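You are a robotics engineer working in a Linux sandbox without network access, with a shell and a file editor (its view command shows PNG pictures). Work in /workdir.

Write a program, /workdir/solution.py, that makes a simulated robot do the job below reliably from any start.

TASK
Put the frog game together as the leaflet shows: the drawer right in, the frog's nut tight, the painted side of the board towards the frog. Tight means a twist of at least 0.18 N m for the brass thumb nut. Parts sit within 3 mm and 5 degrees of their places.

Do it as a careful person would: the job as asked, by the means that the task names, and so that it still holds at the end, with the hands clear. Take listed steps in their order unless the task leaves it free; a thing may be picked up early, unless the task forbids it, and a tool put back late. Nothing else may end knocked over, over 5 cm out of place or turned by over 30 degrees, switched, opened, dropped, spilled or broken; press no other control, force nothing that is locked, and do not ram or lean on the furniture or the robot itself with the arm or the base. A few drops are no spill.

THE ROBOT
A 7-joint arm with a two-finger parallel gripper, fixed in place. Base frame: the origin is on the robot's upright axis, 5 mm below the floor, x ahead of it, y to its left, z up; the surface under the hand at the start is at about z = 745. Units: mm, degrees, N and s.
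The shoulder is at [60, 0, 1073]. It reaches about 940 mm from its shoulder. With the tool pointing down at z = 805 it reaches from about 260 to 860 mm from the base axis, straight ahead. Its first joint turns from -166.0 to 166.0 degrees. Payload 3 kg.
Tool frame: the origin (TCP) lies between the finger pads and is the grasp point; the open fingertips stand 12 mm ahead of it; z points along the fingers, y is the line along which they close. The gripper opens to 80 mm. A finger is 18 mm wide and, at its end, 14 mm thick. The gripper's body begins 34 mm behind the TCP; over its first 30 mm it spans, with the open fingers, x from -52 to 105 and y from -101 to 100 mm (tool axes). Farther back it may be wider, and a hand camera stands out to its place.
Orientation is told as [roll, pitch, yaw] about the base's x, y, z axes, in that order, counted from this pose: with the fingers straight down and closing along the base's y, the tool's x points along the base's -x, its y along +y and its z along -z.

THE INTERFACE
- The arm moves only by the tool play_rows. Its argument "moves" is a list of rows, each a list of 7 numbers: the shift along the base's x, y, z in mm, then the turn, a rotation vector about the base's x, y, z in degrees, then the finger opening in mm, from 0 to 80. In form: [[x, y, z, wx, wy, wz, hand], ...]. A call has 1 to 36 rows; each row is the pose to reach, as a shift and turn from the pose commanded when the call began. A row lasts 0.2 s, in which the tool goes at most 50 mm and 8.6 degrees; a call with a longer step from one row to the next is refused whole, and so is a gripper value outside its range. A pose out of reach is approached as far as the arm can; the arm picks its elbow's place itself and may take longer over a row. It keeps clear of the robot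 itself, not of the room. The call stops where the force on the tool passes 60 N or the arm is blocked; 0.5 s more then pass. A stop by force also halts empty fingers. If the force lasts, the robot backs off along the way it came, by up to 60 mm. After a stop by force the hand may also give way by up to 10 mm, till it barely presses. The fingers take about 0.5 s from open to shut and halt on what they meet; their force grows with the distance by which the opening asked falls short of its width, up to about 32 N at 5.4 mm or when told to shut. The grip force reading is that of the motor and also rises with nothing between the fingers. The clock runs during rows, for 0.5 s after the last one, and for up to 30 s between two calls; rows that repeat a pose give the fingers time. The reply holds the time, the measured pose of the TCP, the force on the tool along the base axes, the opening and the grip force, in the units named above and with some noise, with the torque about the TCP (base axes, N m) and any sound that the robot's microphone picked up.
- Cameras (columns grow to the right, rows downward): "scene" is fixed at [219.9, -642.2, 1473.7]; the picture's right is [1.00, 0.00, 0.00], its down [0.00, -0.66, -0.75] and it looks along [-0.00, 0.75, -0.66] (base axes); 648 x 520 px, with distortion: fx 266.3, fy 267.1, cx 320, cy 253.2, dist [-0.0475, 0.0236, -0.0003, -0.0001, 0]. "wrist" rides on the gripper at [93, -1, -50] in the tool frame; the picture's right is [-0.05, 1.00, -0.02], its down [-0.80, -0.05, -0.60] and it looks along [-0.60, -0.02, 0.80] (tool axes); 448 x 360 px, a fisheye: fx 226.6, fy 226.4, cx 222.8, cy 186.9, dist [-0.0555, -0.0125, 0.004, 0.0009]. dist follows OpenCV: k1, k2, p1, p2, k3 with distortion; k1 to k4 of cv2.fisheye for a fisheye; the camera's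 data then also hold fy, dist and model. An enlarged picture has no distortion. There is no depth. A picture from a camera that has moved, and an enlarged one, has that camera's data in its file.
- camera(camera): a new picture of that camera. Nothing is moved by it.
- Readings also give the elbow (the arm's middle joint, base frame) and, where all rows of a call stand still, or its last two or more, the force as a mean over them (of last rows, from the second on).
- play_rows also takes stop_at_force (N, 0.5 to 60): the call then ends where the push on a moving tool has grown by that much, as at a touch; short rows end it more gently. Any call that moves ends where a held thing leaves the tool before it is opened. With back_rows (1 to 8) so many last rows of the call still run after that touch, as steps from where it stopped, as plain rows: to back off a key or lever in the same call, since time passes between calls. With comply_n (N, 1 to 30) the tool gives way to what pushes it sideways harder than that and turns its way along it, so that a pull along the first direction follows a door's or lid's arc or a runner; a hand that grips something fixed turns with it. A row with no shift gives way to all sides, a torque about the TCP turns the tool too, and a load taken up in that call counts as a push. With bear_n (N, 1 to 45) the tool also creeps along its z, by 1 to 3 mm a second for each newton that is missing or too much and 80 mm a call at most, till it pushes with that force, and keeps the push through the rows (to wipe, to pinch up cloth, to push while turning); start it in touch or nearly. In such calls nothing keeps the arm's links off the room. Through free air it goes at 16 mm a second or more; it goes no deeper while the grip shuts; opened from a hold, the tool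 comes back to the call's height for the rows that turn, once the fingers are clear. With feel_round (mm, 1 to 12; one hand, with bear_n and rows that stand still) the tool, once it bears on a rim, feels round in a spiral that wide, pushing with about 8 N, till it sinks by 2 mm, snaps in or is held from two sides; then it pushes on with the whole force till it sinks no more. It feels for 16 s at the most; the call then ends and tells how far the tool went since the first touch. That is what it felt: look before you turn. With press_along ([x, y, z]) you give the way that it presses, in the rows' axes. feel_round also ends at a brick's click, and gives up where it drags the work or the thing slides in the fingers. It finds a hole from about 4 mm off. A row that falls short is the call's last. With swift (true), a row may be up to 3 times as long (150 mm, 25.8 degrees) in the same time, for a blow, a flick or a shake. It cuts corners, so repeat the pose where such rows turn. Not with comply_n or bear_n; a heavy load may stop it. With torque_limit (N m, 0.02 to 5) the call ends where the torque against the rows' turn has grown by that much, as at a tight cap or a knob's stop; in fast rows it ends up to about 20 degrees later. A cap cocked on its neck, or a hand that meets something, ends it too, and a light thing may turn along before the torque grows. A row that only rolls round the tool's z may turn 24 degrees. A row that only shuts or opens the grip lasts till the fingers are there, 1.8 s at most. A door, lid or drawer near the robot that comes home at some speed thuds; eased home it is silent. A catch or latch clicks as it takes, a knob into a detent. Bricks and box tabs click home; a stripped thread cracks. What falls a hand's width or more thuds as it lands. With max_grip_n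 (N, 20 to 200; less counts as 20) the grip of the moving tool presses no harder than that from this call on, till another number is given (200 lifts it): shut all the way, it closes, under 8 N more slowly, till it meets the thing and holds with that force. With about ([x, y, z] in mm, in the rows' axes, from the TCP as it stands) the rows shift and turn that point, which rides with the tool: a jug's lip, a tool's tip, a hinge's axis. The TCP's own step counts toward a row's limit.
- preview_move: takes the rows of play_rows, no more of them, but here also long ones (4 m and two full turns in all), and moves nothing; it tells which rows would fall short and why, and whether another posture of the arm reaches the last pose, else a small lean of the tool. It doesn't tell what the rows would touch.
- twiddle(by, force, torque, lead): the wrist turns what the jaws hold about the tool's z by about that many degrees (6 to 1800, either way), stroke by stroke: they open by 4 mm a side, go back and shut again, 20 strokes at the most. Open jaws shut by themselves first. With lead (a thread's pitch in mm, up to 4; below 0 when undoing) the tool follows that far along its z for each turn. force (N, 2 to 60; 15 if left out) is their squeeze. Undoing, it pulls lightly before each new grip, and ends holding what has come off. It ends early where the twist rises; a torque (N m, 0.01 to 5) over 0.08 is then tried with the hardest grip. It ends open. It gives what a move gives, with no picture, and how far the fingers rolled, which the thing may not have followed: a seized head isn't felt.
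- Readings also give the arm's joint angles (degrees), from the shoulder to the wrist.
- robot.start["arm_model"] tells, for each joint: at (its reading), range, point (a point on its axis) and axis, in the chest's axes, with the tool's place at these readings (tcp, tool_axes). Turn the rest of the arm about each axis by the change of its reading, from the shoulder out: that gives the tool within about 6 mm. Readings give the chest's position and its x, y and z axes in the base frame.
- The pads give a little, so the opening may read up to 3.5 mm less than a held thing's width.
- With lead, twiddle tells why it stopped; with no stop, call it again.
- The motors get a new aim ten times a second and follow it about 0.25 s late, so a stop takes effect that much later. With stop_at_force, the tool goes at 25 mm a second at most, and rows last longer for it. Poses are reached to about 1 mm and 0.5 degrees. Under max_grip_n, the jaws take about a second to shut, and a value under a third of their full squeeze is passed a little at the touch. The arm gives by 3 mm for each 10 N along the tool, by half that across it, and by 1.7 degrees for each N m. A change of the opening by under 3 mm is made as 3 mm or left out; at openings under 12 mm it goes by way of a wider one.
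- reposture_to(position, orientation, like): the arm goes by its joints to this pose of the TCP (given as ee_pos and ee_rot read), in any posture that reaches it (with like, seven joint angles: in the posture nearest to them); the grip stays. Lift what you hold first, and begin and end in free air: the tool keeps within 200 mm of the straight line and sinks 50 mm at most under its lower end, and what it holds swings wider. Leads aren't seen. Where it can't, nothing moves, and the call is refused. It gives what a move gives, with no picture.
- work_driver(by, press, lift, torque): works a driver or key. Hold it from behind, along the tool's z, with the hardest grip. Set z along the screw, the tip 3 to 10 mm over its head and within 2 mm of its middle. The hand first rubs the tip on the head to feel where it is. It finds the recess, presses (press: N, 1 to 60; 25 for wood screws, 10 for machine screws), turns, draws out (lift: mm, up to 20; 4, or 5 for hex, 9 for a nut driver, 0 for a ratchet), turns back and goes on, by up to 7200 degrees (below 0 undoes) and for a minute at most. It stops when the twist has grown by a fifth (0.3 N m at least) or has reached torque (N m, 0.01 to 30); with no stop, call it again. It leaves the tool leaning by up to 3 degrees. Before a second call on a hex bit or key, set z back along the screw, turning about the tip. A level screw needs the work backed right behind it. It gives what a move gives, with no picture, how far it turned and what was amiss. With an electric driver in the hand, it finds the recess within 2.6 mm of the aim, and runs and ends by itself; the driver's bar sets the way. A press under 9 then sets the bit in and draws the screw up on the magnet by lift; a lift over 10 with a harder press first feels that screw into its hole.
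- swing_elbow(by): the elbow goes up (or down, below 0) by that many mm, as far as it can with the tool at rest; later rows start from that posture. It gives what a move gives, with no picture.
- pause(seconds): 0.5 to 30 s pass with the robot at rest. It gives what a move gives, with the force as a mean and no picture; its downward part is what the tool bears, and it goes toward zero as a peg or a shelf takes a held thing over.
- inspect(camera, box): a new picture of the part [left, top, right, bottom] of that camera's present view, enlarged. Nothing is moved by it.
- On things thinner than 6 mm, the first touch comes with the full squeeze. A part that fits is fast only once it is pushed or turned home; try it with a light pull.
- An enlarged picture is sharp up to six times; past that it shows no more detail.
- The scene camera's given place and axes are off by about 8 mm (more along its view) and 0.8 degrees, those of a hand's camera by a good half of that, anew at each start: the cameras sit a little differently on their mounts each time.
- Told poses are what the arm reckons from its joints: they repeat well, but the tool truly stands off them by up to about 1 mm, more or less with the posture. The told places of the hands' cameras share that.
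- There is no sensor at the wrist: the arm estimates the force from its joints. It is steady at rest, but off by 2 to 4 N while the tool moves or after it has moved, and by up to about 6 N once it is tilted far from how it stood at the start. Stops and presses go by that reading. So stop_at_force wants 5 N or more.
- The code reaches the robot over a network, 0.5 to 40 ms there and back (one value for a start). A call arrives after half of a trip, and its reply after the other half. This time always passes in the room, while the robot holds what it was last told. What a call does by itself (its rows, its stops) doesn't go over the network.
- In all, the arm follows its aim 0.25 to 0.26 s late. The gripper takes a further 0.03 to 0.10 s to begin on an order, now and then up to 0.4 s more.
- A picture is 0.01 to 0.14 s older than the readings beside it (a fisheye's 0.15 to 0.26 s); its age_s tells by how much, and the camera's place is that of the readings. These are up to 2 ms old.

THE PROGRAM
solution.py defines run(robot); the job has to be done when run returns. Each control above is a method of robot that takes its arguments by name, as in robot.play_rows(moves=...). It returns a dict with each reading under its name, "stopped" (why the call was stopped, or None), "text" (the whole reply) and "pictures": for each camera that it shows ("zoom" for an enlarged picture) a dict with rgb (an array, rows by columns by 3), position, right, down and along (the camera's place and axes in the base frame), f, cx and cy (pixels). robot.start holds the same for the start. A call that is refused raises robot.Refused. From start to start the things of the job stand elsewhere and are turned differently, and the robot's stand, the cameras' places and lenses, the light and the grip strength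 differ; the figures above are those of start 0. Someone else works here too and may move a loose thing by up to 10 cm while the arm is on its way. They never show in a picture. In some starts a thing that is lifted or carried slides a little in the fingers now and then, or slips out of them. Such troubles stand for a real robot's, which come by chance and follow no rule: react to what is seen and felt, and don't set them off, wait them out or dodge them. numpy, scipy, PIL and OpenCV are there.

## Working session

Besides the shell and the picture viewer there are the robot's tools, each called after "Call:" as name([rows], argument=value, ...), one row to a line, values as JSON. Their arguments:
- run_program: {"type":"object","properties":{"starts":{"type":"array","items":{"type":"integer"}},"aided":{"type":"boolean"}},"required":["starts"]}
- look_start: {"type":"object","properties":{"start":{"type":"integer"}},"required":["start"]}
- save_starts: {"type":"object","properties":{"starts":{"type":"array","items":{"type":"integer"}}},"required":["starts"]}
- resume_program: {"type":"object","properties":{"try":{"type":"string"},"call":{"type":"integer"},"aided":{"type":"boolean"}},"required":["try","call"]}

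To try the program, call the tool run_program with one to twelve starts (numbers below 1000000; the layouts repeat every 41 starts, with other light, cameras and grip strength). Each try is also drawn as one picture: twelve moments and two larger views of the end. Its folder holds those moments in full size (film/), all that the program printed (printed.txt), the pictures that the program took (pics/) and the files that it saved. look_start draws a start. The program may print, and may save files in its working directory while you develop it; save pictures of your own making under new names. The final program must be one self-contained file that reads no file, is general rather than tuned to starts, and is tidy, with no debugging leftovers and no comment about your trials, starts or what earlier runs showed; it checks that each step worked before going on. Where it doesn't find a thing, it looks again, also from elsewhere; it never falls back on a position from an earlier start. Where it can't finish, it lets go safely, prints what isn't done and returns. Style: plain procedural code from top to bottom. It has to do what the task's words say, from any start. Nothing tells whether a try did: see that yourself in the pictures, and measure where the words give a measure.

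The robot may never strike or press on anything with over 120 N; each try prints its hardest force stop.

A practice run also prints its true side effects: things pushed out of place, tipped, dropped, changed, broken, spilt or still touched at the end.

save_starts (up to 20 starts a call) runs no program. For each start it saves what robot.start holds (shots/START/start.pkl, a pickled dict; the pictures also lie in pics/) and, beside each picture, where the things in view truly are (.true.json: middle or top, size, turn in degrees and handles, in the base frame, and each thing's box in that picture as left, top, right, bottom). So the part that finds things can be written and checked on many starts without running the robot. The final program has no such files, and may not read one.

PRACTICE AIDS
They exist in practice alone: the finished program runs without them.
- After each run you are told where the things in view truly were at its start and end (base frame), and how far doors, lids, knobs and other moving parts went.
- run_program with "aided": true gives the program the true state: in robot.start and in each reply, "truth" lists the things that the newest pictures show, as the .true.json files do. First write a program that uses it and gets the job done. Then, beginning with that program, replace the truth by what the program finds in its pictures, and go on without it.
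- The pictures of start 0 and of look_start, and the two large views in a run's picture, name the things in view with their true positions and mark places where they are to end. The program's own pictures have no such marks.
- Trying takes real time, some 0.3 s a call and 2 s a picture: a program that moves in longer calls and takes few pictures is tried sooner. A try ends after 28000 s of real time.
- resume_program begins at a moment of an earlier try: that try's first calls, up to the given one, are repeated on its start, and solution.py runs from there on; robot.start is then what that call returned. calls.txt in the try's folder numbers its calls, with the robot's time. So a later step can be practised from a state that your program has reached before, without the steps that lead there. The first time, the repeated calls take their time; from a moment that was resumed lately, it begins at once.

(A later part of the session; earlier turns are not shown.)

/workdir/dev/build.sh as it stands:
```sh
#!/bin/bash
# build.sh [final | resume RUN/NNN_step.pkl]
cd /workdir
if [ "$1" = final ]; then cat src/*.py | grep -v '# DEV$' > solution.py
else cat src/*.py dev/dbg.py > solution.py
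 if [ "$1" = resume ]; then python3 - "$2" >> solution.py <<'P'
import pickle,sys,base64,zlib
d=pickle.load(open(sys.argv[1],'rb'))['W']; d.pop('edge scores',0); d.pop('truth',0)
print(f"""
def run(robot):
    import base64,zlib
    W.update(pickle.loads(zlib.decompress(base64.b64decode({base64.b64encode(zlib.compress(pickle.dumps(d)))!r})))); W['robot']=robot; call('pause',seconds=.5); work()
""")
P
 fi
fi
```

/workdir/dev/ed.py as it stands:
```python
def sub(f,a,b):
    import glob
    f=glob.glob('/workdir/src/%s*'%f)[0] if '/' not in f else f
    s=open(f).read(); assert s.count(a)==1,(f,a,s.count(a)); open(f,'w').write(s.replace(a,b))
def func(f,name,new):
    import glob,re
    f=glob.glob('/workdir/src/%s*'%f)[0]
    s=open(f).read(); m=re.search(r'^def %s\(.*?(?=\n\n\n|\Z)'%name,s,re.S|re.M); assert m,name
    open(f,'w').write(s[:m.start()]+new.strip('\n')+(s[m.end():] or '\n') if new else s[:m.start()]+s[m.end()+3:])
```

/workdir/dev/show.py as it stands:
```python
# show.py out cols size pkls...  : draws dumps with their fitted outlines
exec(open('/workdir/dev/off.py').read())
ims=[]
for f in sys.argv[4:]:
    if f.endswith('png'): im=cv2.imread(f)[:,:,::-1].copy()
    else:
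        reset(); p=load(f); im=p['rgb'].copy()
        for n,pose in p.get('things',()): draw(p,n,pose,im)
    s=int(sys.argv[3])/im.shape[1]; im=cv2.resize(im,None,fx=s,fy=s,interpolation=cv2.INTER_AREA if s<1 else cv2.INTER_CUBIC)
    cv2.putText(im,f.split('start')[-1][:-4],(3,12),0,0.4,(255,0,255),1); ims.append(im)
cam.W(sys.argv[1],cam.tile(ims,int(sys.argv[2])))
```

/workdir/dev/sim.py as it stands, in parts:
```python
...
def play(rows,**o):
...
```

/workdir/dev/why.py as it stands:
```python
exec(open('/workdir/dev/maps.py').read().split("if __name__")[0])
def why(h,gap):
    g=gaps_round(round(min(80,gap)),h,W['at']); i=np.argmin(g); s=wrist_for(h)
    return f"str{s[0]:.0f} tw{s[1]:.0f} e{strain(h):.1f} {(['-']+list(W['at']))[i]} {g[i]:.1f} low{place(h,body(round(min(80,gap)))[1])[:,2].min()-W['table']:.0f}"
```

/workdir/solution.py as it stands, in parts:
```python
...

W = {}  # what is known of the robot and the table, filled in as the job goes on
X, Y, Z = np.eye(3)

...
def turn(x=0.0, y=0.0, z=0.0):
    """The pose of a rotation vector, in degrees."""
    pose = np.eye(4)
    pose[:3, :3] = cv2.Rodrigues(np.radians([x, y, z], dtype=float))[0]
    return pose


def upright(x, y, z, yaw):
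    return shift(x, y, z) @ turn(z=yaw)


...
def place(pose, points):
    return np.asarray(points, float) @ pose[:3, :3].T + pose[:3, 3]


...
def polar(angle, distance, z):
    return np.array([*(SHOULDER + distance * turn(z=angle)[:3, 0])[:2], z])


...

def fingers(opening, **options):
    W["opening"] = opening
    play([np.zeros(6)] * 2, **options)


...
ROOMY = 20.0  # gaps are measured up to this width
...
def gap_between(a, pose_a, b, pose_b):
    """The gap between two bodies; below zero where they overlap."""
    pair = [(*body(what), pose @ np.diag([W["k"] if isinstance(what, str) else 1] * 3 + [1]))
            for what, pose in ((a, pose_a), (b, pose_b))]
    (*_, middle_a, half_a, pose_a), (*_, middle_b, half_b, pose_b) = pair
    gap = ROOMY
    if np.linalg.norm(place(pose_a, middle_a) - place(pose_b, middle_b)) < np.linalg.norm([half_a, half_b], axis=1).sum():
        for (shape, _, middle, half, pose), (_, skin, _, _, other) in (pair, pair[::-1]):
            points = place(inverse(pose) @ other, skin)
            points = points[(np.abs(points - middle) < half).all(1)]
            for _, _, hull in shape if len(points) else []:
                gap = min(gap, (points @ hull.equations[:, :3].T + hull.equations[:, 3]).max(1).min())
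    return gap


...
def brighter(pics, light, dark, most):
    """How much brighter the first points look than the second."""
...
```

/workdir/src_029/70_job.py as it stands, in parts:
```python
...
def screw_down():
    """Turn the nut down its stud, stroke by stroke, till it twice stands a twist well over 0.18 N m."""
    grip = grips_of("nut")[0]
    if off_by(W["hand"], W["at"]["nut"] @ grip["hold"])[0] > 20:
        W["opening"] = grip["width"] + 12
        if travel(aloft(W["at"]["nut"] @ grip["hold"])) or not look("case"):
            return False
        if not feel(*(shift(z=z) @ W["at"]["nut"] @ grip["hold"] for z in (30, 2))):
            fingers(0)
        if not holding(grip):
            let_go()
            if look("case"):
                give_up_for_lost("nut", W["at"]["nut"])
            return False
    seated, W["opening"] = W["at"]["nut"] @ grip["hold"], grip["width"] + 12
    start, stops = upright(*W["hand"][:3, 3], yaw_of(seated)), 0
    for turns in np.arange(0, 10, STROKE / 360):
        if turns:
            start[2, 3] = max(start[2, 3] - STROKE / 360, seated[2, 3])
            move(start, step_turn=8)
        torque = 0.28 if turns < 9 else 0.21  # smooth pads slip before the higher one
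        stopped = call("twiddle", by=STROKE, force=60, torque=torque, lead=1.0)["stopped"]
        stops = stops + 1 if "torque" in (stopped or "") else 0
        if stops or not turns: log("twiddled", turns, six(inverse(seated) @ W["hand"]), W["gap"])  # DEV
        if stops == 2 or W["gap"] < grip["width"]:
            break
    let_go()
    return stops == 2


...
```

```bash
cd /workdir && python3 - <<'E'
exec(open('dev/ed.py').read())
sub('70','till it twice stands a twist well over 0.18 N m','till it has stood a twist well over 0.18 N m four times')
sub('70','stops = stops + 1 if "torque" in (stopped or "") else 0','stops += "torque" in (stopped or "")')
sub('70','if stops == 2 or W','if stops == 4 or W')
sub('70','return stops == 2','return stops == 4')
E
grep -h "twiddle " runs/02[4-9]*/log.txt | cut -d' ' -f3-14 | sed 's/\[.*//' | sort | uniq -c; grep -H "twiddle " runs/02[6-9]*/log.txt | cut -d: -f1 | uniq -c | awk '$1!=2'; grep -hE "sits (drawer|frog|wheel|first|second|board)" runs/029*/log.txt | awk '{n=($3=="first"||$3=="second")?1:0; print $3, $(4+n), $(5+n), $(6+n)}' | sort | awk '$2>0.3{c[$1]++; if($3>m[$1])m[$1]=$3; if(!($1 in q)||$2<q[$1])q[$1]=$2; if($4>t[$1])t[$1]=$4} END{for(k in c)print k,c[k],"minq",q[k],"maxoff",m[k],"tilt",t[k]}'
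```

```text
     16 the jaws are shut, and hold nothing 
     74 the twist at the wrist rose to the torque asked for 
     15 runs/026_start37/log.txt
      1 runs/027_start15/log.txt
first 11 minq 0.64 maxoff 1.18 tilt 0.05
wheel 11 minq 0.78 maxoff 0.80 tilt 165.02
board 11 minq 0.50 maxoff 1.01 tilt 0.07
frog 11 minq 0.52 maxoff 1.94 tilt 0.02
second 11 minq 0.66 maxoff 0.41 tilt 0.05
drawer 12 minq 0.80 maxoff 1.97 tilt 0.02
```

```bash
cd /workdir && for d in runs/02[0126]_* runs/02[89]_*; do awk -v d=${d#runs/} '/\] grip /{p=$3} /play_rows.*left the tool/{s=s" "p} END{if(s)print d s}' $d/log.txt; done; dev/build.sh final; python3 -m py_compile solution.py; wc solution.py; grep -nE "log\(|dump\(|DEV|print\(" solution.py; python3 -m pyflakes solution.py 2>&1 | head; awk 'length>120' solution.py | wc -l
```

```text
021_start9 wheel drawer frog
022_start23 first
022_start25 
022_start27 frog
026_start31 nut
026_start32 nut
026_start33 wheel
026_start34 nut
028_start41 nut
028_start43 nut
028_start45 nut
028_start51 frog
029_start54 drawer
029_start55 frog
029_start57 frog frog
029_start63 nut
 1583 10319 76577 solution.py
432:            "gaudy": ramp(rich, 0.15, 0.27) * ramp(bright, 0.06, 0.14), "light": np.log(bright + 0.03),
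1579:        print("The robot refused a call:", refusal)
1583:        print("Not fitted:", ", ".join(name for name in SEATS if name not in W["done"]))
python3.13: No module named pyflakes
3
```

```bash
cd /workdir && python3 - <<'E'
import ast,re
s=open('solution.py').read(); t=ast.parse(s)
names=[n.name for n in ast.walk(t) if isinstance(n,ast.FunctionDef)]+[x.id for n in t.body if isinstance(n,ast.Assign) for x in ast.walk(n.targets[0]) if isinstance(x,ast.Name)]+[a.asname or a.name for n in t.body if isinstance(n,(ast.Import,ast.ImportFrom)) for a in n.names]
print('unused',[n for n in names if len(re.findall(r'\b'+n+r'\b',s))<2])
for f in t.body:
    if isinstance(f,ast.FunctionDef):
        st={x.id for x in ast.walk(f) if isinstance(x,ast.Name) and isinstance(x.ctx,ast.Store)}|{a.arg for a in ast.walk(f) if isinstance(a,ast.arg)}; ld={x.id for x in ast.walk(f) if isinstance(x,ast.Name) and isinstance(x.ctx,ast.Load)}
        if st-ld-{'_'}: print(f.name,st-ld)
for i,l in enumerate(s.split('\n')):
    if len(l)>120: print(i,l)
print(sorted(set(re.findall(r'W(?:\[|\.setdefault\()"([a-z ]+)"',s))))
print(re.findall(r'fingers\([^)]*=.*',s))
E
```

```text
unused ['run']
294         pose = upright(*polar(away, distance - pull * np.sin(np.pi * len(path) / n), z), away) @ turn(*lean) @ turn(z=twist)
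320     if np.linalg.norm(place(pose_a, middle_a) - place(pose_b, middle_b)) < np.linalg.norm([half_a, half_b], axis=1).sum():
737     scores = [sum(np.abs(cv2.blur(brighter([pic], place(frame, grid + 3 * Y), place(frame, grid - 3 * Y), 0.08), (1, 7)))
['at', 'done', 'failed poses', 'fallen', 'gap', 'hand', 'held', 'k', 'middle', 'mount', 'opening', 'overviews', 'rack yaw', 'racked', 'robot', 'seated', 'table', 'taken from', 'top', 'wide']
[]
```

```bash
cd /workdir && python3 - <<'E'
exec(open('dev/ed.py').read())
sub('20','''def fingers(opening, **options):
    W["opening"] = opening
    play([np.zeros(6)] * 2, **options)''','''def fingers(opening):
    W["opening"] = opening
    play([np.zeros(6)] * 2)''')
sub('20','''        pose = upright(*polar(away, distance - pull * np.sin(np.pi * len(path) / n), z), away) @ turn(*lean) @ turn(z=twist)
''','''        distance -= pull * np.sin(np.pi * len(path) / n)
        pose = upright(*polar(away, distance, z), away) @ turn(*lean) @ turn(z=twist)
''')
sub('25','''    gap = ROOMY
    if np.linalg.norm(place(pose_a, middle_a) - place(pose_b, middle_b)) < np.linalg.norm([half_a, half_b], axis=1).sum():
''','''    gap, apart = ROOMY, np.linalg.norm(place(pose_a, middle_a) - place(pose_b, middle_b))
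    if apart < np.linalg.norm(half_a) + np.linalg.norm(half_b):
''')
sub('40','''    scores = [sum(np.abs(cv2.blur(brighter([pic], place(frame, grid + 3 * Y), place(frame, grid - 3 * Y), 0.08), (1, 7)))
                  for pic in pics).sum(0) for frame in frames]
''','''    sides = [(place(frame, grid + 3 * Y), place(frame, grid - 3 * Y)) for frame in frames]
    scores = [sum(np.abs(cv2.blur(brighter([pic], *both, 0.08), (1, 7))) for pic in pics).sum(0) for both in sides]
''')
sub('10','''W = {}  # what is known of the robot and the table, filled in as the job goes on
''','''# What is known, filled in as the job goes on. "hand" and "gap" are the newest readings and "opening" is the gap
# asked for. "at" has the things' poses, "held" a part's pose in the hand, "mount" the camera's error on its mount.
W = {}
''')
E
dev/build.sh final; python3 -m py_compile solution.py; awk 'length>120' solution.py | wc -l; timeout 500 python3 dev/sim.py 3 14 30; tail -22 solution.py
```

```text
0
3 9s slide10 drawer:2 frog:1 nut:9 wheel:4 first:15 second:14 board:2
14 8s slide13 drawer:1 frog:1 nut:7 wheel:2 first:7 second:6 board:2
30 8s slide18 drawer:2 frog:1 nut:7 wheel:3 first:7 second:6 board:2
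                W["done"].append(name)
                break
            clear_hand()
            find_again()
        if name not in W["done"]:
            return


def run(robot):
    W.update(robot=robot, opening=80, k=1.0, table=745.0, mount=np.zeros(6), overviews=0, at={}, held={},
             racked={"first hoop": -1, "second hoop": 1}, fallen=set(), seated=set(), done=[])
    W["failed poses"] = []
    try:
        call("pause", seconds=0.5)
        if survey():
            work()
    except robot.Refused as refusal:
        print("The robot refused a call:", refusal)
        with suppress(robot.Refused):
            clear_hand()
    if len(W["done"]) < len(SEATS):
        print("Not fitted:", ", ".join(name for name in SEATS if name not in W["done"]))
```

Call:
run_program(starts=[64,65,66,67,68,69,70,71,72,73,74,75])

```text
start 64: the program ran to its end; ended at 793 s after 380 calls; force stops 0; side effects: none; picture: runs/033_start64/film.png
truly, at the start (base frame, mm): frog game case middle [467.0, 403.0, 807.0], turned -132.0 degrees; scoring drawer middle [211.0, 590.0, 767.0], turned 22.0 degrees; green frog middle [556.0, 178.0, 774.0], turned 98.0 degrees; paddle wheel middle [367.0, 726.0, 757.0], turned -95.0 degrees; painted back board middle [717.0, 290.0, 814.0], turned 141.0 degrees; brass hoop middle [648.0, 232.0, 784.0], turned 139.0 degrees; brass hoop middle [721.0, 168.0, 784.0], turned 139.0 degrees; brass thumb nut middle [740.0, 75.0, 750.0], turned 59.0 degrees; drilled block middle [685.0, 200.0, 752.0], turned -41.0 degrees
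truly, at the end (base frame, mm): frog game case middle [470.0, 396.0, 807.0], turned -133.0 degrees; scoring drawer middle [458.0, 408.0, 776.0], turned -133.0 degrees; green frog middle [470.0, 372.0, 849.0], turned -133.0 degrees; paddle wheel middle [434.0, 429.0, 847.0], turned 47.0 degrees; painted back board middle [523.0, 347.0, 882.0], turned -133.0 degrees; brass hoop middle [375.0, 365.0, 840.0], turned -133.0 degrees; brass hoop middle [492.0, 493.0, 840.0], turned -132.0 degrees; brass thumb nut middle [440.0, 332.0, 829.0], turned 179.0 degrees; leaflet middle [637.0, 646.0, 879.0], turned -44.0 degrees

start 65: the program ran to its end; ended at 1059 s after 527 calls; force stops 0; side effects: none; picture: runs/033_start65/film.png
truly, at the start (base frame, mm): frog game case middle [209.0, 445.0, 802.0], turned -33.0 degrees; scoring drawer middle [39.0, 660.0, 767.0], turned -72.0 degrees; green frog middle [542.0, 383.0, 774.0], turned 152.0 degrees; paddle wheel middle [300.0, 560.0, 758.0], turned 8.0 degrees; painted back board middle [619.0, 515.0, 808.0], turned 120.0 degrees; brass hoop middle [377.0, 282.0, 782.0], turned -98.0 degrees; brass hoop middle [388.0, 366.0, 782.0], turned -98.0 degrees; brass thumb nut middle [519.0, 248.0, 753.0], turned -34.0 degrees
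truly, at the end (base frame, mm): frog game case middle [275.0, 587.0, 802.0], turned -16.0 degrees; scoring drawer middle [271.0, 572.0, 776.0], turned -16.0 degrees; green frog middle [294.0, 596.0, 839.0], turned -16.0 degrees; paddle wheel middle [263.0, 546.0, 837.0], turned -15.0 degrees; painted back board middle [292.0, 647.0, 867.0], turned -16.0 degrees; brass hoop middle [191.0, 566.0, 831.0], turned -15.0 degrees; brass hoop middle [336.0, 525.0, 831.0], turned -15.0 degrees; brass thumb nut middle [336.0, 589.0, 821.0], turned -4.0 degrees; leaflet middle [339.0, 796.0, 887.0], turned -34.0 degrees; drilled block middle [382.0, 324.0, 755.0], turned 82.0 degrees

start 66: the program ran to its end; ended at 892 s after 414 calls; force stops 0; side effects: none; picture: runs/033_start66/film.png
truly, at the start (base frame, mm): frog game case middle [619.0, 367.0, 805.0], turned -150.0 degrees; scoring drawer middle [349.0, 542.0, 767.0], turned 167.0 degrees; green frog middle [625.0, 87.0, 774.0], turned 150.0 degrees; paddle wheel middle [591.0, 509.0, 757.0], turned 167.0 degrees; painted back board middle [844.0, 226.0, 812.0], turned 134.0 degrees; brass hoop middle [703.0, 219.0, 783.0], turned 135.0 degrees; brass hoop middle [769.0, 154.0, 783.0], turned 135.0 degrees; brass thumb nut middle [723.0, -31.0, 751.0], turned 61.0 degrees
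truly, at the end (base frame, mm): frog game case middle [543.0, 334.0, 805.0], turned -120.0 degrees; scoring drawer middle [531.0, 341.0, 776.0], turned -120.0 degrees; green frog middle [549.0, 311.0, 845.0], turned -120.0 degrees; paddle wheel middle [503.0, 357.0, 843.0], turned 60.0 degrees; painted back board middle [603.0, 299.0, 876.0], turned -120.0 degrees; brass hoop middle [462.0, 286.0, 836.0], turned 60.0 degrees; brass hoop middle [544.0, 428.0, 836.0], turned -121.0 degrees; brass thumb nut middle [529.0, 268.0, 826.0], turned 8.0 degrees; drilled block middle [736.0, 187.0, 753.0], turned -44.0 degrees

start 67: the program ran to its end; ended at 1055 s after 512 calls; force stops 0; side effects: none; picture: runs/033_start67/film.png
truly, at the start (base frame, mm): frog game case middle [572.0, 251.0, 795.0], turned -58.0 degrees; scoring drawer middle [310.0, 426.0, 761.0], turned -178.0 degrees; green frog middle [473.0, 74.0, 767.0], turned -58.0 degrees; paddle wheel middle [386.0, 146.0, 752.0], turned 180.0 degrees; painted back board middle [790.0, 71.0, 801.0], turned 130.0 degrees; brass hoop middle [620.0, 74.0, 775.0], turned 150.0 degrees; brass hoop middle [692.0, 32.0, 775.0], turned 150.0 degrees; brass thumb nut middle [575.0, -64.0, 746.0], turned -108.0 degrees; drilled block middle [656.0, 53.0, 748.0], turned -30.0 degrees; grooved block middle [790.0, 71.0, 752.0], turned -50.0 degrees
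truly, at the end (base frame, mm): frog game case middle [566.0, 276.0, 795.0], turned 176.0 degrees; scoring drawer middle [567.0, 290.0, 769.0], turned 175.0 degrees; green frog middle [550.0, 263.0, 831.0], turned 176.0 degrees; paddle wheel middle [569.0, 318.0, 830.0], turned -4.0 degrees; painted back board middle [561.0, 214.0, 859.0], turned 176.0 degrees; brass hoop middle [495.0, 323.0, 824.0], turned 176.0 degrees; brass hoop middle [642.0, 312.0, 824.0], turned -4.0 degrees; brass thumb nut middle [507.0, 262.0, 814.0], turned -62.0 degrees; leaflet middle [747.0, 451.0, 881.0], turned -48.0 degrees; drilled block middle [656.0, 53.0, 748.0], turned -30.0 degrees; grooved block middle [790.0, 71.0, 752.0], turned -51.0 degrees

start 68: the program ran to its end; ended at 1132 s after 512 calls; force stops 0; side effects: rana wheel on the floor; rana wheel was dropped, not set down; picture: runs/033_start68/film.png
truly, at the start (base frame, mm): frog game case middle [695.0, 314.0, 789.0], turned -68.0 degrees; scoring drawer middle [492.0, 594.0, 753.0], turned -141.0 degrees; green frog middle [599.0, 47.0, 760.0], turned -19.0 degrees; paddle wheel middle [465.0, 192.0, 744.0], turned 147.0 degrees; painted back board middle [883.0, 29.0, 795.0], turned 124.0 degrees; brass hoop middle [757.0, -24.0, 769.0], turned 83.0 degrees; brass hoop middle [746.0, -111.0, 769.0], turned 83.0 degrees; brass thumb nut middle [697.0, -99.0, 738.0], turned -132.0 degrees; drilled block middle [752.0, -67.0, 740.0], turned -97.0 degrees
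truly, at the end (base frame, mm): frog game case middle [698.0, 315.0, 789.0], turned -69.0 degrees; scoring drawer middle [685.0, 309.0, 762.0], turned -69.0 degrees; green frog middle [717.0, 305.0, 827.0], turned -69.0 degrees; paddle wheel middle [504.0, -68.0, 4.0], turned 1.0 degrees; painted back board middle [883.0, 29.0, 795.0], turned 124.0 degrees; brass hoop middle [757.0, -24.0, 769.0], turned 83.0 degrees; brass hoop middle [746.0, -111.0, 769.0], turned 83.0 degrees; brass thumb nut middle [738.0, 265.0, 809.0], turned -77.0 degrees; drilled block middle [752.0, -67.0, 740.0], turned -97.0 degrees; grooved block middle [883.0, 29.0, 744.0], turned -56.0 degrees
Not fitted: wheel, first hoop, second hoop, board

start 69: the program ran to its end; ended at 1060 s after 522 calls; force stops 0; side effects: none; picture: runs/033_start69/film.png
truly, at the start (base frame, mm): frog game case middle [511.0, 333.0, 804.0], turned 120.0 degrees; scoring drawer middle [450.0, 637.0, 767.0], turned 141.0 degrees; green frog middle [636.0, 117.0, 774.0], turned 9.0 degrees; paddle wheel middle [637.0, 430.0, 758.0], turned -100.0 degrees; painted back board middle [780.0, 293.0, 810.0], turned 165.0 degrees; brass hoop middle [714.0, 218.0, 783.0], turned 151.0 degrees; brass hoop middle [790.0, 176.0, 783.0], turned 151.0 degrees; brass thumb nut middle [768.0, -19.0, 753.0], turned 113.0 degrees
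truly, at the end (base frame, mm): frog game case middle [414.0, 399.0, 804.0], turned 140.0 degrees; scoring drawer middle [422.0, 409.0, 776.0], turned 140.0 degrees; green frog middle [392.0, 397.0, 841.0], turned 139.0 degrees; paddle wheel middle [441.0, 433.0, 840.0], turned 141.0 degrees; painted back board middle [371.0, 349.0, 871.0], turned 140.0 degrees; brass hoop middle [383.0, 482.0, 834.0], turned 140.0 degrees; brass hoop middle [501.0, 382.0, 834.0], turned 140.0 degrees; brass thumb nut middle [355.0, 423.0, 824.0], turned 115.0 degrees

start 70: the program ran to its end; ended at 1360 s after 615 calls; force stops 0; side effects: none; picture: runs/033_start70/film.png
truly, at the start (base frame, mm): frog game case middle [513.0, 472.0, 796.0], turned 38.0 degrees; scoring drawer middle [337.0, 607.0, 760.0], turned 137.0 degrees; green frog middle [545.0, 264.0, 767.0], turned 32.0 degrees; paddle wheel middle [649.0, 352.0, 751.0], turned -69.0 degrees; painted back board middle [784.0, 276.0, 802.0], turned 124.0 degrees; brass hoop middle [671.0, 208.0, 776.0], turned 152.0 degrees; brass hoop middle [747.0, 166.0, 776.0], turned 152.0 degrees; brass thumb nut middle [692.0, 47.0, 746.0], turned -113.0 degrees
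truly, at the end (base frame, mm): frog game case middle [484.0, 422.0, 796.0], turned -121.0 degrees; scoring drawer middle [472.0, 430.0, 769.0], turned -122.0 degrees; green frog middle [489.0, 400.0, 834.0], turned -122.0 degrees; paddle wheel middle [448.0, 445.0, 832.0], turned 58.0 degrees; painted back board middle [539.0, 387.0, 863.0], turned -121.0 degrees; brass hoop middle [407.0, 379.0, 826.0], turned -121.0 degrees; brass hoop middle [488.0, 510.0, 826.0], turned -121.0 degrees; brass thumb nut middle [470.0, 361.0, 816.0], turned 129.0 degrees

start 71: the program ran to its end; ended at 1286 s after 622 calls; force stops 1, the hardest at 60 N; side effects: none; picture: runs/033_start71/film.png
truly, at the start (base frame, mm): frog game case middle [97.0, 628.0, 803.0], turned -1.0 degrees; green frog middle [172.0, 400.0, 771.0], turned 147.0 degrees; paddle wheel middle [63.0, 449.0, 754.0], turned -70.0 degrees; painted back board middle [369.0, 706.0, 810.0], turned 145.0 degrees; brass hoop middle [321.0, 565.0, 781.0], turned 4.0 degrees; brass hoop middle [414.0, 572.0, 781.0], turned -176.0 degrees; brass thumb nut middle [348.0, 336.0, 748.0], turned 53.0 degrees
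truly, at the end (base frame, mm): frog game case middle [-77.0, 638.0, 803.0], turned 84.0 degrees; scoring drawer middle [-62.0, 636.0, 773.0], turned 84.0 degrees; green frog middle [-91.0, 657.0, 843.0], turned 84.0 degrees; paddle wheel middle [-30.0, 634.0, 842.0], turned 84.0 degrees; painted back board middle [-146.0, 644.0, 875.0], turned 84.0 degrees; brass hoop middle [-38.0, 550.0, 835.0], turned 84.0 degrees; brass hoop middle [-21.0, 716.0, 835.0], turned -96.0 degrees; brass thumb nut middle [-91.0, 704.0, 824.0], turned -114.0 degrees; leaflet middle [-1.0, 879.0, 864.0], turned -4.0 degrees

start 72: the program ran to its end; ended at 854 s after 423 calls; force stops 0; side effects: none; picture: runs/033_start72/film.png
truly, at the start (base frame, mm): frog game case middle [532.0, 251.0, 803.0], turned -18.0 degrees; scoring drawer middle [285.0, 366.0, 767.0], turned -120.0 degrees; green frog middle [579.0, -11.0, 774.0], turned -43.0 degrees; paddle wheel middle [390.0, 506.0, 758.0], turned 137.0 degrees; painted back board middle [782.0, 100.0, 809.0], turned 105.0 degrees; brass hoop middle [677.0, 54.0, 783.0], turned 143.0 degrees; brass hoop middle [747.0, 2.0, 783.0], turned 143.0 degrees; brass thumb nut middle [685.0, -55.0, 752.0], turned -95.0 degrees
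truly, at the end (base frame, mm): frog game case middle [534.0, 254.0, 803.0], turned -17.0 degrees; scoring drawer middle [529.0, 241.0, 776.0], turned -18.0 degrees; green frog middle [554.0, 264.0, 841.0], turned -18.0 degrees; paddle wheel middle [522.0, 213.0, 839.0], turned 163.0 degrees; painted back board middle [553.0, 317.0, 870.0], turned -17.0 degrees; brass hoop middle [595.0, 190.0, 833.0], turned 163.0 degrees; brass hoop middle [447.0, 236.0, 833.0], turned 162.0 degrees; brass thumb nut middle [597.0, 255.0, 823.0], turned -34.0 degrees; leaflet middle [655.0, 495.0, 877.0], turned -46.0 degrees; drilled block middle [711.0, 28.0, 754.0], turned -37.0 degrees; grooved block middle [782.0, 100.0, 758.0], turned -75.0 degrees

start 73: the program ran to its end; ended at 918 s after 449 calls; force stops 0; side effects: none; picture: runs/033_start73/film.png
truly, at the start (base frame, mm): frog game case middle [561.0, 488.0, 801.0], turned 155.0 degrees; scoring drawer middle [275.0, 646.0, 765.0], turned 17.0 degrees; green frog middle [549.0, 290.0, 772.0], turned 146.0 degrees; paddle wheel middle [460.0, 758.0, 756.0], turned -109.0 degrees; painted back board middle [761.0, 326.0, 808.0], turned 143.0 degrees; brass hoop middle [661.0, 300.0, 781.0], turned 127.0 degrees; brass hoop middle [714.0, 230.0, 781.0], turned 127.0 degrees; brass thumb nut middle [583.0, 173.0, 750.0], turned -131.0 degrees
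truly, at the end (base frame, mm): frog game case middle [441.0, 463.0, 801.0], turned -153.0 degrees; scoring drawer middle [435.0, 476.0, 774.0], turned -153.0 degrees; green frog middle [434.0, 443.0, 839.0], turned -153.0 degrees; paddle wheel middle [421.0, 502.0, 838.0], turned -153.0 degrees; painted back board middle [470.0, 406.0, 869.0], turned -153.0 degrees; brass hoop middle [352.0, 467.0, 831.0], turned -154.0 degrees; brass hoop middle [491.0, 538.0, 831.0], turned -153.0 degrees; brass thumb nut middle [396.0, 419.0, 821.0], turned -92.0 degrees

start 74: the program ran to its end; ended at 931 s after 460 calls; force stops 0; side effects: none; picture: runs/033_start74/film.png
truly, at the start (base frame, mm): frog game case middle [542.0, 418.0, 796.0], turned -125.0 degrees; scoring drawer middle [395.0, 689.0, 756.0], turned -141.0 degrees; green frog middle [618.0, 234.0, 764.0], turned 136.0 degrees; paddle wheel middle [325.0, 472.0, 746.0], turned -32.0 degrees; painted back board middle [840.0, 388.0, 803.0], turned 175.0 degrees; brass hoop middle [694.0, 300.0, 774.0], turned 142.0 degrees; brass hoop middle [771.0, 241.0, 774.0], turned 142.0 degrees; brass thumb nut middle [746.0, 177.0, 740.0], turned -163.0 degrees
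truly, at the end (base frame, mm): frog game case middle [595.0, 475.0, 796.0], turned -137.0 degrees; scoring drawer middle [584.0, 486.0, 766.0], turned -137.0 degrees; green frog middle [594.0, 451.0, 838.0], turned -137.0 degrees; paddle wheel middle [562.0, 510.0, 837.0], turned -136.0 degrees; painted back board middle [644.0, 422.0, 871.0], turned -137.0 degrees; brass hoop middle [499.0, 452.0, 830.0], turned -137.0 degrees; brass hoop middle [625.0, 570.0, 830.0], turned -137.0 degrees; brass thumb nut middle [561.0, 414.0, 818.0], turned -152.0 degrees; leaflet middle [735.0, 707.0, 864.0], turned -45.0 degrees

start 75: the program ran to its end; ended at 885 s after 404 calls; force stops 0; side effects: none; picture: runs/033_start75/film.png
truly, at the start (base frame, mm): frog game case middle [525.0, 230.0, 791.0], turned 49.0 degrees; scoring drawer middle [240.0, 423.0, 754.0], turned -62.0 degrees; green frog middle [558.0, 27.0, 761.0], turned 92.0 degrees; paddle wheel middle [492.0, 393.0, 745.0], turned -75.0 degrees; painted back board middle [800.0, 7.0, 797.0], turned -90.0 degrees; brass hoop middle [658.0, 44.0, 770.0], turned 116.0 degrees; brass hoop middle [697.0, -35.0, 770.0], turned 116.0 degrees; brass thumb nut middle [646.0, -73.0, 739.0], turned -121.0 degrees; drilled block middle [678.0, 4.0, 741.0], turned -64.0 degrees
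truly, at the end (base frame, mm): frog game case middle [401.0, 177.0, 791.0], turned 115.0 degrees; scoring drawer middle [413.0, 182.0, 763.0], turned 114.0 degrees; green frog middle [381.0, 184.0, 828.0], turned 115.0 degrees; paddle wheel middle [441.0, 195.0, 827.0], turned -66.0 degrees; painted back board middle [342.0, 150.0, 858.0], turned 115.0 degrees; brass hoop middle [409.0, 266.0, 821.0], turned -65.0 degrees; brass hoop middle [474.0, 124.0, 821.0], turned 114.0 degrees; brass thumb nut middle [358.0, 223.0, 811.0], turned -173.0 degrees; leaflet middle [681.0, 450.0, 857.0], turned -50.0 degrees
```

```bash
cd /workdir && cp solution.py final_033.py; cp -r src src_033; cat > dev/chk.py <<'E'
import numpy as np,sys
S=np.array([(0,-13.5,-28.4),(17,14.4,38.8),(0,-45,37.3),(0,67.5,69.5),(-80,-45,31),(80,-45,31),(62,20,20.5)])
for l in sys.stdin:
    n,*v=map(float,l.split()); v=np.reshape(v,(8,4)); a=np.radians(v[0,3]); R=np.array([[np.cos(a),-np.sin(a),0],[np.sin(a),np.cos(a),0],[0,0,1]])
    d=(v[1:,:3]-v[0,:3])@R
    if d[4,0]>0: d[[4,5]]=d[[5,4]]
    k=(d*S).sum()/(S*S).sum(); y=(v[1:7,3]-v[0,3]+90)%np.array([360,360,180,360,180,180])-90
    print(int(n),round(k,2),np.linalg.norm(d-k*S,axis=1).round(1),y)
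E
python3 dev/chk.py <<'E'
64 470 396 807 -133 458 408 776 -133 470 372 849 -133 434 429 847 47 523 347 882 -133 375 365 840 -133 492 493 840 -132 440 332 829 0
65 275 587 802 -16 271 572 776 -16 294 596 839 -16 263 546 837 -15 292 647 867 -16 191 566 831 -15 336 525 831 -15 336 589 821 0
66 543 334 805 -120 531 341 776 -120 549 311 845 -120 503 357 843 60 603 299 876 -120 462 286 836 60 544 428 836 -121 529 268 826 0
67 566 276 795 176 567 290 769 175 550 263 831 176 569 318 830 -4 561 214 859 176 495 323 824 176 642 312 824 -4 507 262 814 0
69 414 399 804 140 422 409 776 140 392 397 841 139 441 433 840 141 371 349 871 140 383 482 834 140 501 382 834 140 355 423 824 0
70 484 422 796 -121 472 430 769 -122 489 400 834 -122 448 445 832 58 539 387 863 -121 407 379 826 -121 488 510 826 -121 470 361 816 0
71 -77 638 803 84 -62 636 773 84 -91 657 843 84 -30 634 842 84 -146 644 875 84 -38 550 835 84 -21 716 835 -96 -91 704 824 0
72 534 254 803 -17 529 241 776 -18 554 264 841 -18 522 213 839 163 553 317 870 -17 595 190 833 163 447 236 833 162 597 255 823 0
73 441 463 801 -153 435 476 774 -153 434 443 839 -153 421 502 838 -153 470 406 869 -153 352 467 831 -154 491 538 831 -153 396 419 821 0
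74 595 475 796 -137 584 486 766 -137 594 451 838 -137 562 510 837 -136 644 422 871 -137 499 452 830 -137 625 570 830 -137 561 414 818 0
75 401 177 791 115 413 182 763 114 381 184 828 115 441 195 827 -66 342 150 858 115 409 266 821 -65 474 124 821 114 358 223 811 0
E
ls runs/033_start68 runs/033_start71; sed -n 52,75p runs/033_start71/calls.txt | tr '\n' ';'; grep -n twiddle runs/033_start68/calls.txt | tail -1
```

```text
64 1.08 [2.4 1.2 0.6 0.9 1.6 1.1 0.3] [0. 0. 0. 0. 0. 1.]
65 0.94 [2.9 0.6 0.5 1.2 1.1 0.7 0.4] [0. 0. 1. 0. 1. 1.]
66 1.03 [0.1 2.  0.3 0.5 0.8 0.8 0.7] [ 0.  0.  0.  0.  0. -1.]
67 0.93 [1.6 1.  0.7 0.8 0.9 0.4 0.7] [-1.  0.  0.  0.  0.  0.]
69 0.97 [0.6 2.  1.2 1.  0.7 0.4 0.6] [ 0. -1.  1.  0.  0.  0.]
70 0.96 [1.6 1.9 1.3 1.7 1.5 0.8 0.4] [-1. -1. -1.  0.  0.  0.]
71 1.04 [1.2 1.  1.  1.7 1.2 0.8 0.5] [0. 0. 0. 0. 0. 0.]
72 0.97 [1.4 1.6 0.9 0.6 1.  0.3 0.2] [-1. -1.  0.  0.  0. -1.]
73 0.97 [1.4 1.4 0.8 1.7 1.  0.4 0.7] [ 0.  0.  0.  0. -1.  0.]
74 1.08 [1.3 1.8 0.9 0.7 0.9 0.7 0.5] [0. 0. 1. 0. 0. 0.]
75 0.97 [0.7 2.2 0.7 0.9 1.2 1.2 0.4] [-1.  0. -1.  0.  0. -1.]
runs/033_start68:
calls.txt
film
film.png
pics
printed.txt
solution.py

runs/033_start71:
calls.txt
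film
film.png
pics
printed.txt
solution.py
52 74.1 s inspect;53 97.9 s play_rows;54 99.0 s play_rows;55 100.0 s pause;56 100.0 s inspect;57 101.4 s play_rows;58 106.1 s play_rows;59 107.4 s play_rows;60 115.2 s play_rows;61 122.9 s play_rows;62 125.8 s play_rows;63 126.9 s play_rows;64 128.2 s play_rows;65 129.5 s play_rows;66 130.7 s play_rows;67 131.7 s pause;68 131.7 s inspect;69 138.2 s play_rows;70 139.2 s pause;71 139.2 s inspect;72 143.0 s play_rows;73 144.0 s pause;74 144.0 s inspect;75 148.2 s play_rows;317:317 737.2 s twiddle
```

View /workdir/runs/033_start68/film.png

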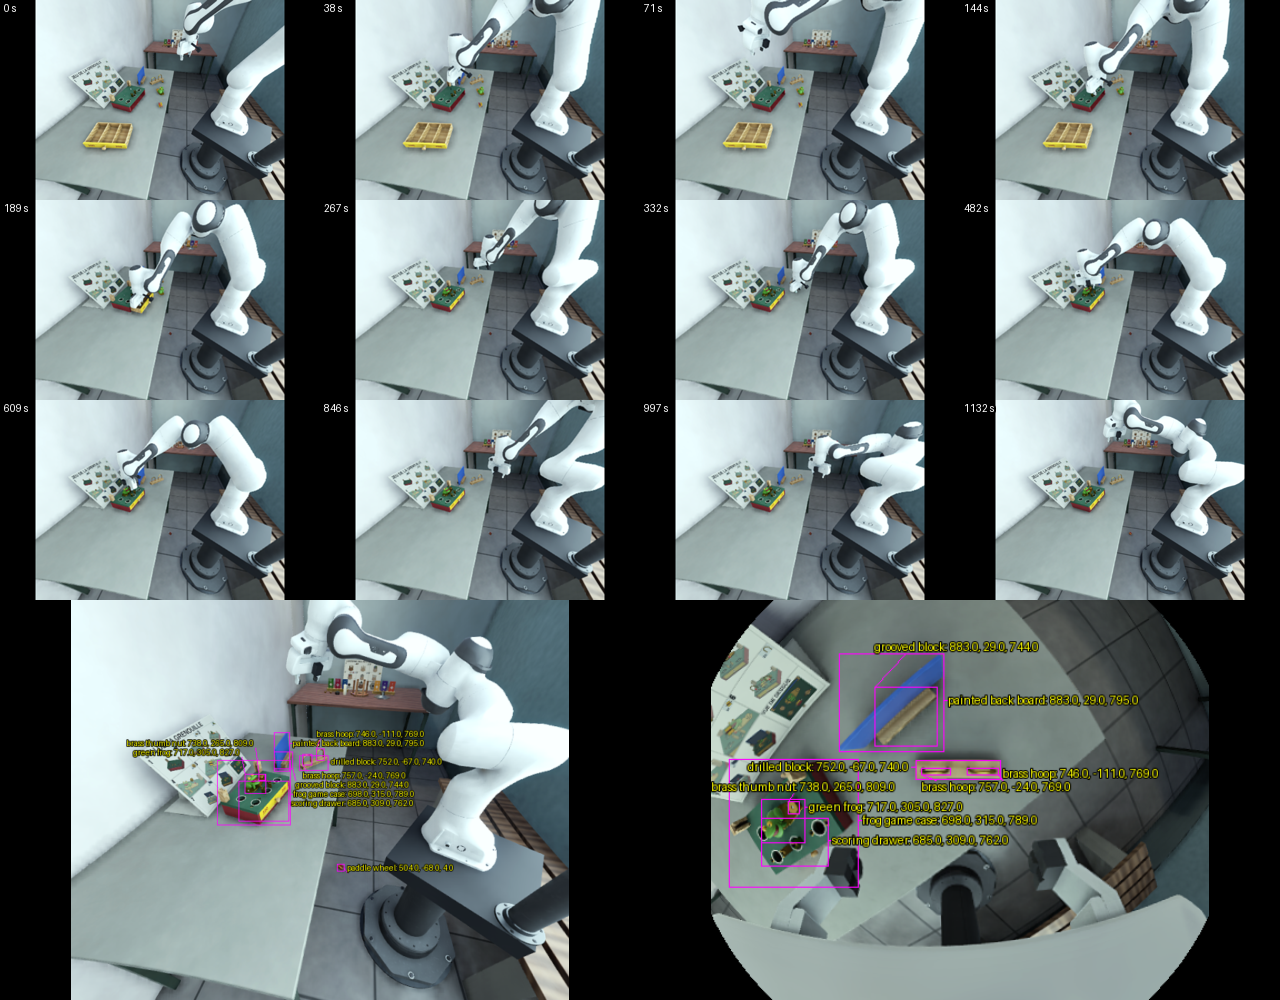

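View /workdir/runs/033_start71/film.png

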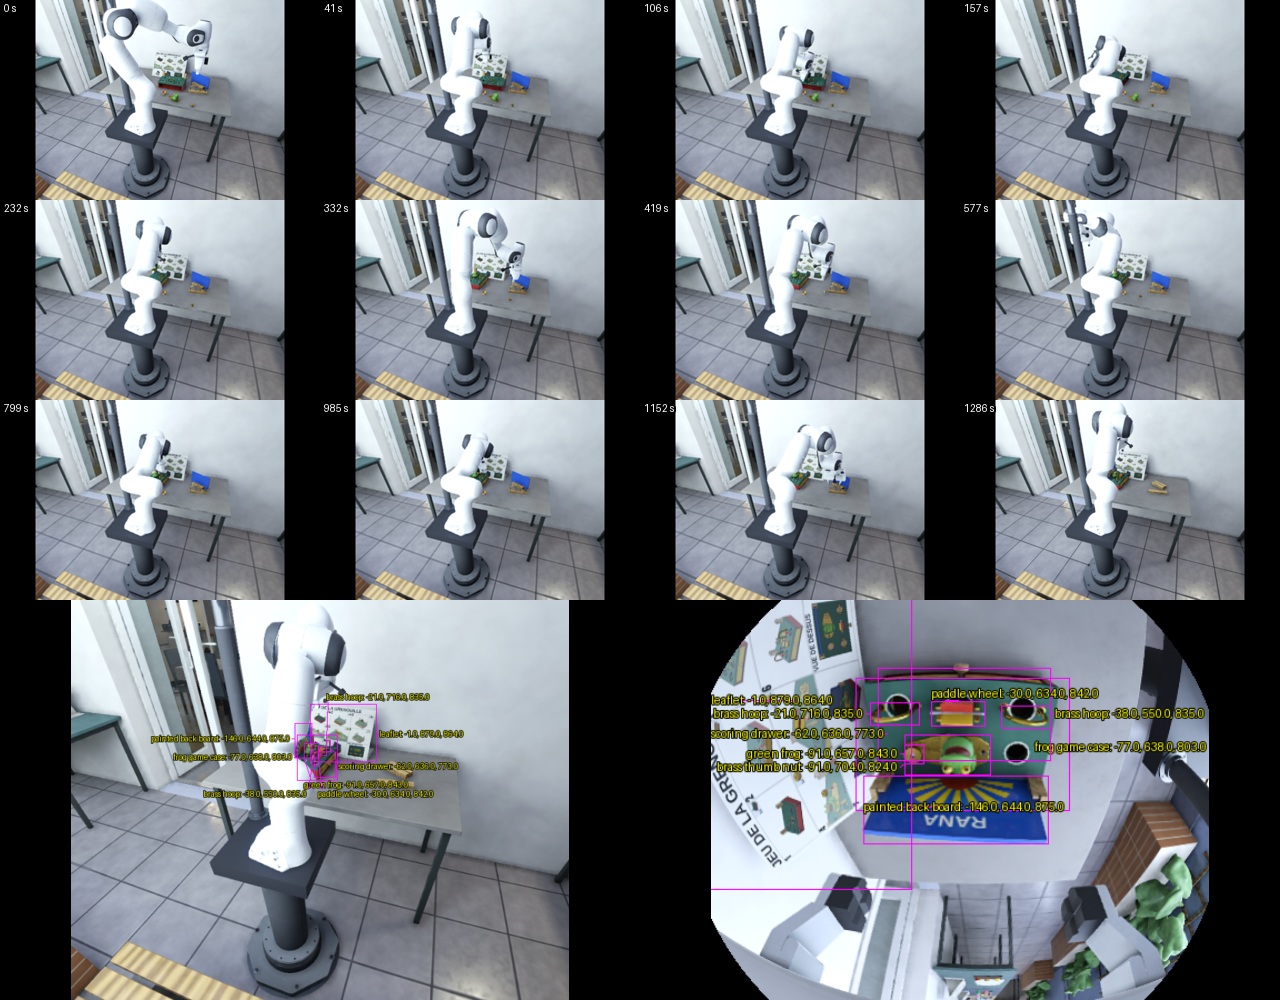

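```bash
cd /workdir && ls runs/033_start65/pics | tr '\n' ' ' | sed 's/[0-9]*_[a-z]*.json//g' | cut -c1-1500; echo; cat $(ls runs/033_start65/pics/*zoom*.json | tail -1) | tr -d ' \n'; echo; grep -n "def L" -A14 dev/cam.py; sed -n 53,80p runs/033_start68/calls.txt | tr '\n' ';'; grep -hE "pushed|sits drawer" runs/029*/log.txt | cut -c1-60 | paste - -
```

```text
 000_scene.png  000_wrist.png  004_wrist.png  006_zoom.png  009_zoom.png  011_zoom.png  014_wrist.png  018_wrist.png  021_wrist.png  025_wrist.png  029_wrist.png  032_wrist.png  036_wrist.png  039_wrist.png  043_zoom.png  047_zoom.png  051_zoom.png  054_zoom.png  058_zoom.png  062_zoom.png  065_zoom.png  069_zoom.png  073_zoom.png  076_zoom.png  080_zoom.png  083_zoom.png  091_zoom.png  094_zoom.png  098_zoom.png  102_zoom.png  105_zoom.png  109_zoom.png  113_zoom.png  116_zoom.png  127_zoom.png  138_zoom.png  151_zoom.png  155_zoom.png  158_zoom.png  161_zoom.png  173_zoom.png  177_zoom.png  189_zoom.png  195_zoom.png  198_zoom.png  202_zoom.png  205_zoom.png  208_zoom.png  212_zoom.png  216_zoom.png  226_zoom.png  230_zoom.png  233_zoom.png  236_zoom.png  248_zoom.png  251_zoom.png  260_zoom.png  263_zoom.png  269_zoom.png  271_zoom.png  275_zoom.png  278_zoom.png  290_zoom.png  292_zoom.png  296_zoom.png  298_zoom.png  310_zoom.png  312_zoom.png  315_zoom.png  318_zoom.png  330_zoom.png  332_zoom.png  336_zoom.png  338_zoom.png  435_zoom.png  438_zoom.png  448_zoom.png  450_zoom.png  455_zoom.png  457_zoom.png  468_zoom.png  470_zoom.png  473_zoom.png  476_zoom.png  487_zoom.png  489_zoom.png  494_zoom.png  496_zoom.png  507_zoom.png  509_zoom.png  512_zoom.png  515_zoom.png  523_zoom.png  525_zoom.png  529_zoom.png  532_zoom.png  543_zoom.png  545_zoom.png  548_zoom.png  559_zoom.png  561_zoom.png  565_zoom.png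  567_zoom.png  576_zoom.png  578_zoom.png 

{"position":[215.0,447.3,1118.9],"right":[-0.9236,0.3831,0.0148],"down":[0.3027,0.7052,0.6412],"along":[0.2352,0.5966,-0.7673],"f":512.6,"cx":223.1,"cy":215.3,"age_s":0.236}
43:def L(f): return pickle.load(open(f,'rb'))
44-def W(f,im): cv2.imwrite(f,im[:,:,::-1] if im.ndim==3 else im)
45-def tile(ims,cols):
46-    H=max(i.shape[0] for i in ims);Wd=max(i.shape[1] for i in ims)
47-    ims=[np.pad(i,((0,H-i.shape[0]),(0,Wd-i.shape[1]),(0,0))) for i in ims]
48-    while len(ims)%cols: ims.append(ims[0]*0)
49-    return np.vstack([np.hstack(ims[i:i+cols]) for i in range(0,len(ims),cols)])
50-def ax(a): a=np.radians(a); return np.array([np.cos(a),np.sin(a),0]),np.array([-np.sin(a),np.cos(a),0])
53 99.7 s play_rows;54 100.7 s pause;55 100.7 s inspect;56 104.9 s play_rows;57 105.9 s pause;58 105.9 s inspect;59 107.0 s play_rows;60 109.9 s play_rows;61 110.6 s play_rows;62 111.3 s play_rows;63 112.0 s play_rows;64 112.8 s play_rows;65 113.9 s play_rows;66 115.8 s play_rows;67 116.8 s pause;68 116.8 s inspect;69 123.1 s play_rows;70 128.9 s play_rows;71 132.0 s play_rows;72 133.1 s play_rows;73 134.4 s play_rows;74 136.2 s play_rows;75 144.4 s play_rows;76 145.4 s pause;77 145.4 s inspect;78 149.6 s play_rows;79 150.6 s pause;80 150.6 s inspect;[99] pushed -1.40 [-5.4  2.4 -1.3]	[106] sits drawer 0.95 0.09 0.01 False
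[178] pushed 1.29 [-4.3  6.5 -1.3]	[184] sits drawer 0.92 0.44 0.00 False
[139] pushed -2.72 [-2.5 -3.7 -1.4]	[145] sits drawer 0.92 0.74 0.01 False
[121] pushed 0.38 [ -9.  -11.    1.6]	[127] sits drawer 0.90 0.69 0.00 False
[91] pushed -1.61 [-5.7  0.3 -1.5]	[97] sits drawer 0.92 0.39 0.01 False
[101] pushed -2.58 [ 2.8  5.3 -1.2]	[107] sits drawer 0.82 1.97 0.02 False
[124] pushed -2.00 [-4.4 -2.1  2.1]	[130] sits drawer 0.92 0.29 0.01 False
[117] pushed -1.46 [-7.1 -6.4 -2.4]	[123] sits drawer 0.92 0.17 0.00 False
[88] pushed -2.21 [-6.8  4.2 -2.3]	[95] sits drawer 0.80 0.25 0.01 False
[109] pushed -1.79 [-7.5  5.1 -1.5]	[116] sits drawer 0.92 0.32 0.00 False
[130] pushed -2.28 [ 0.2 -6.1 -0.1]	[136] sits drawer 0.88 0.37 0.00 False
[108] pushed -2.14 [-2.9 -3.5 -0.4]	[114] sits drawer 0.95 0.42 0.01 False
```

```bash
cd /workdir && ls runs/033_start68/pics | grep png | sed -n 18,26p | tr '\n' ' '; P=runs/033_start65/pics; Q=$(ls runs/033_start68/pics/*.png | sed -n 21,23p); python3 dev/show.py /tmp/a.png 4 380 $P/269_zoom.png $P/271_zoom.png $P/310_zoom.png $P/455_zoom.png $P/576_zoom.png $Q
```

```text
055_zoom.png 059_zoom.png 062_zoom.png 066_zoom.png 070_zoom.png 081_zoom.png 093_zoom.png 096_zoom.png 100_zoom.png 
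```

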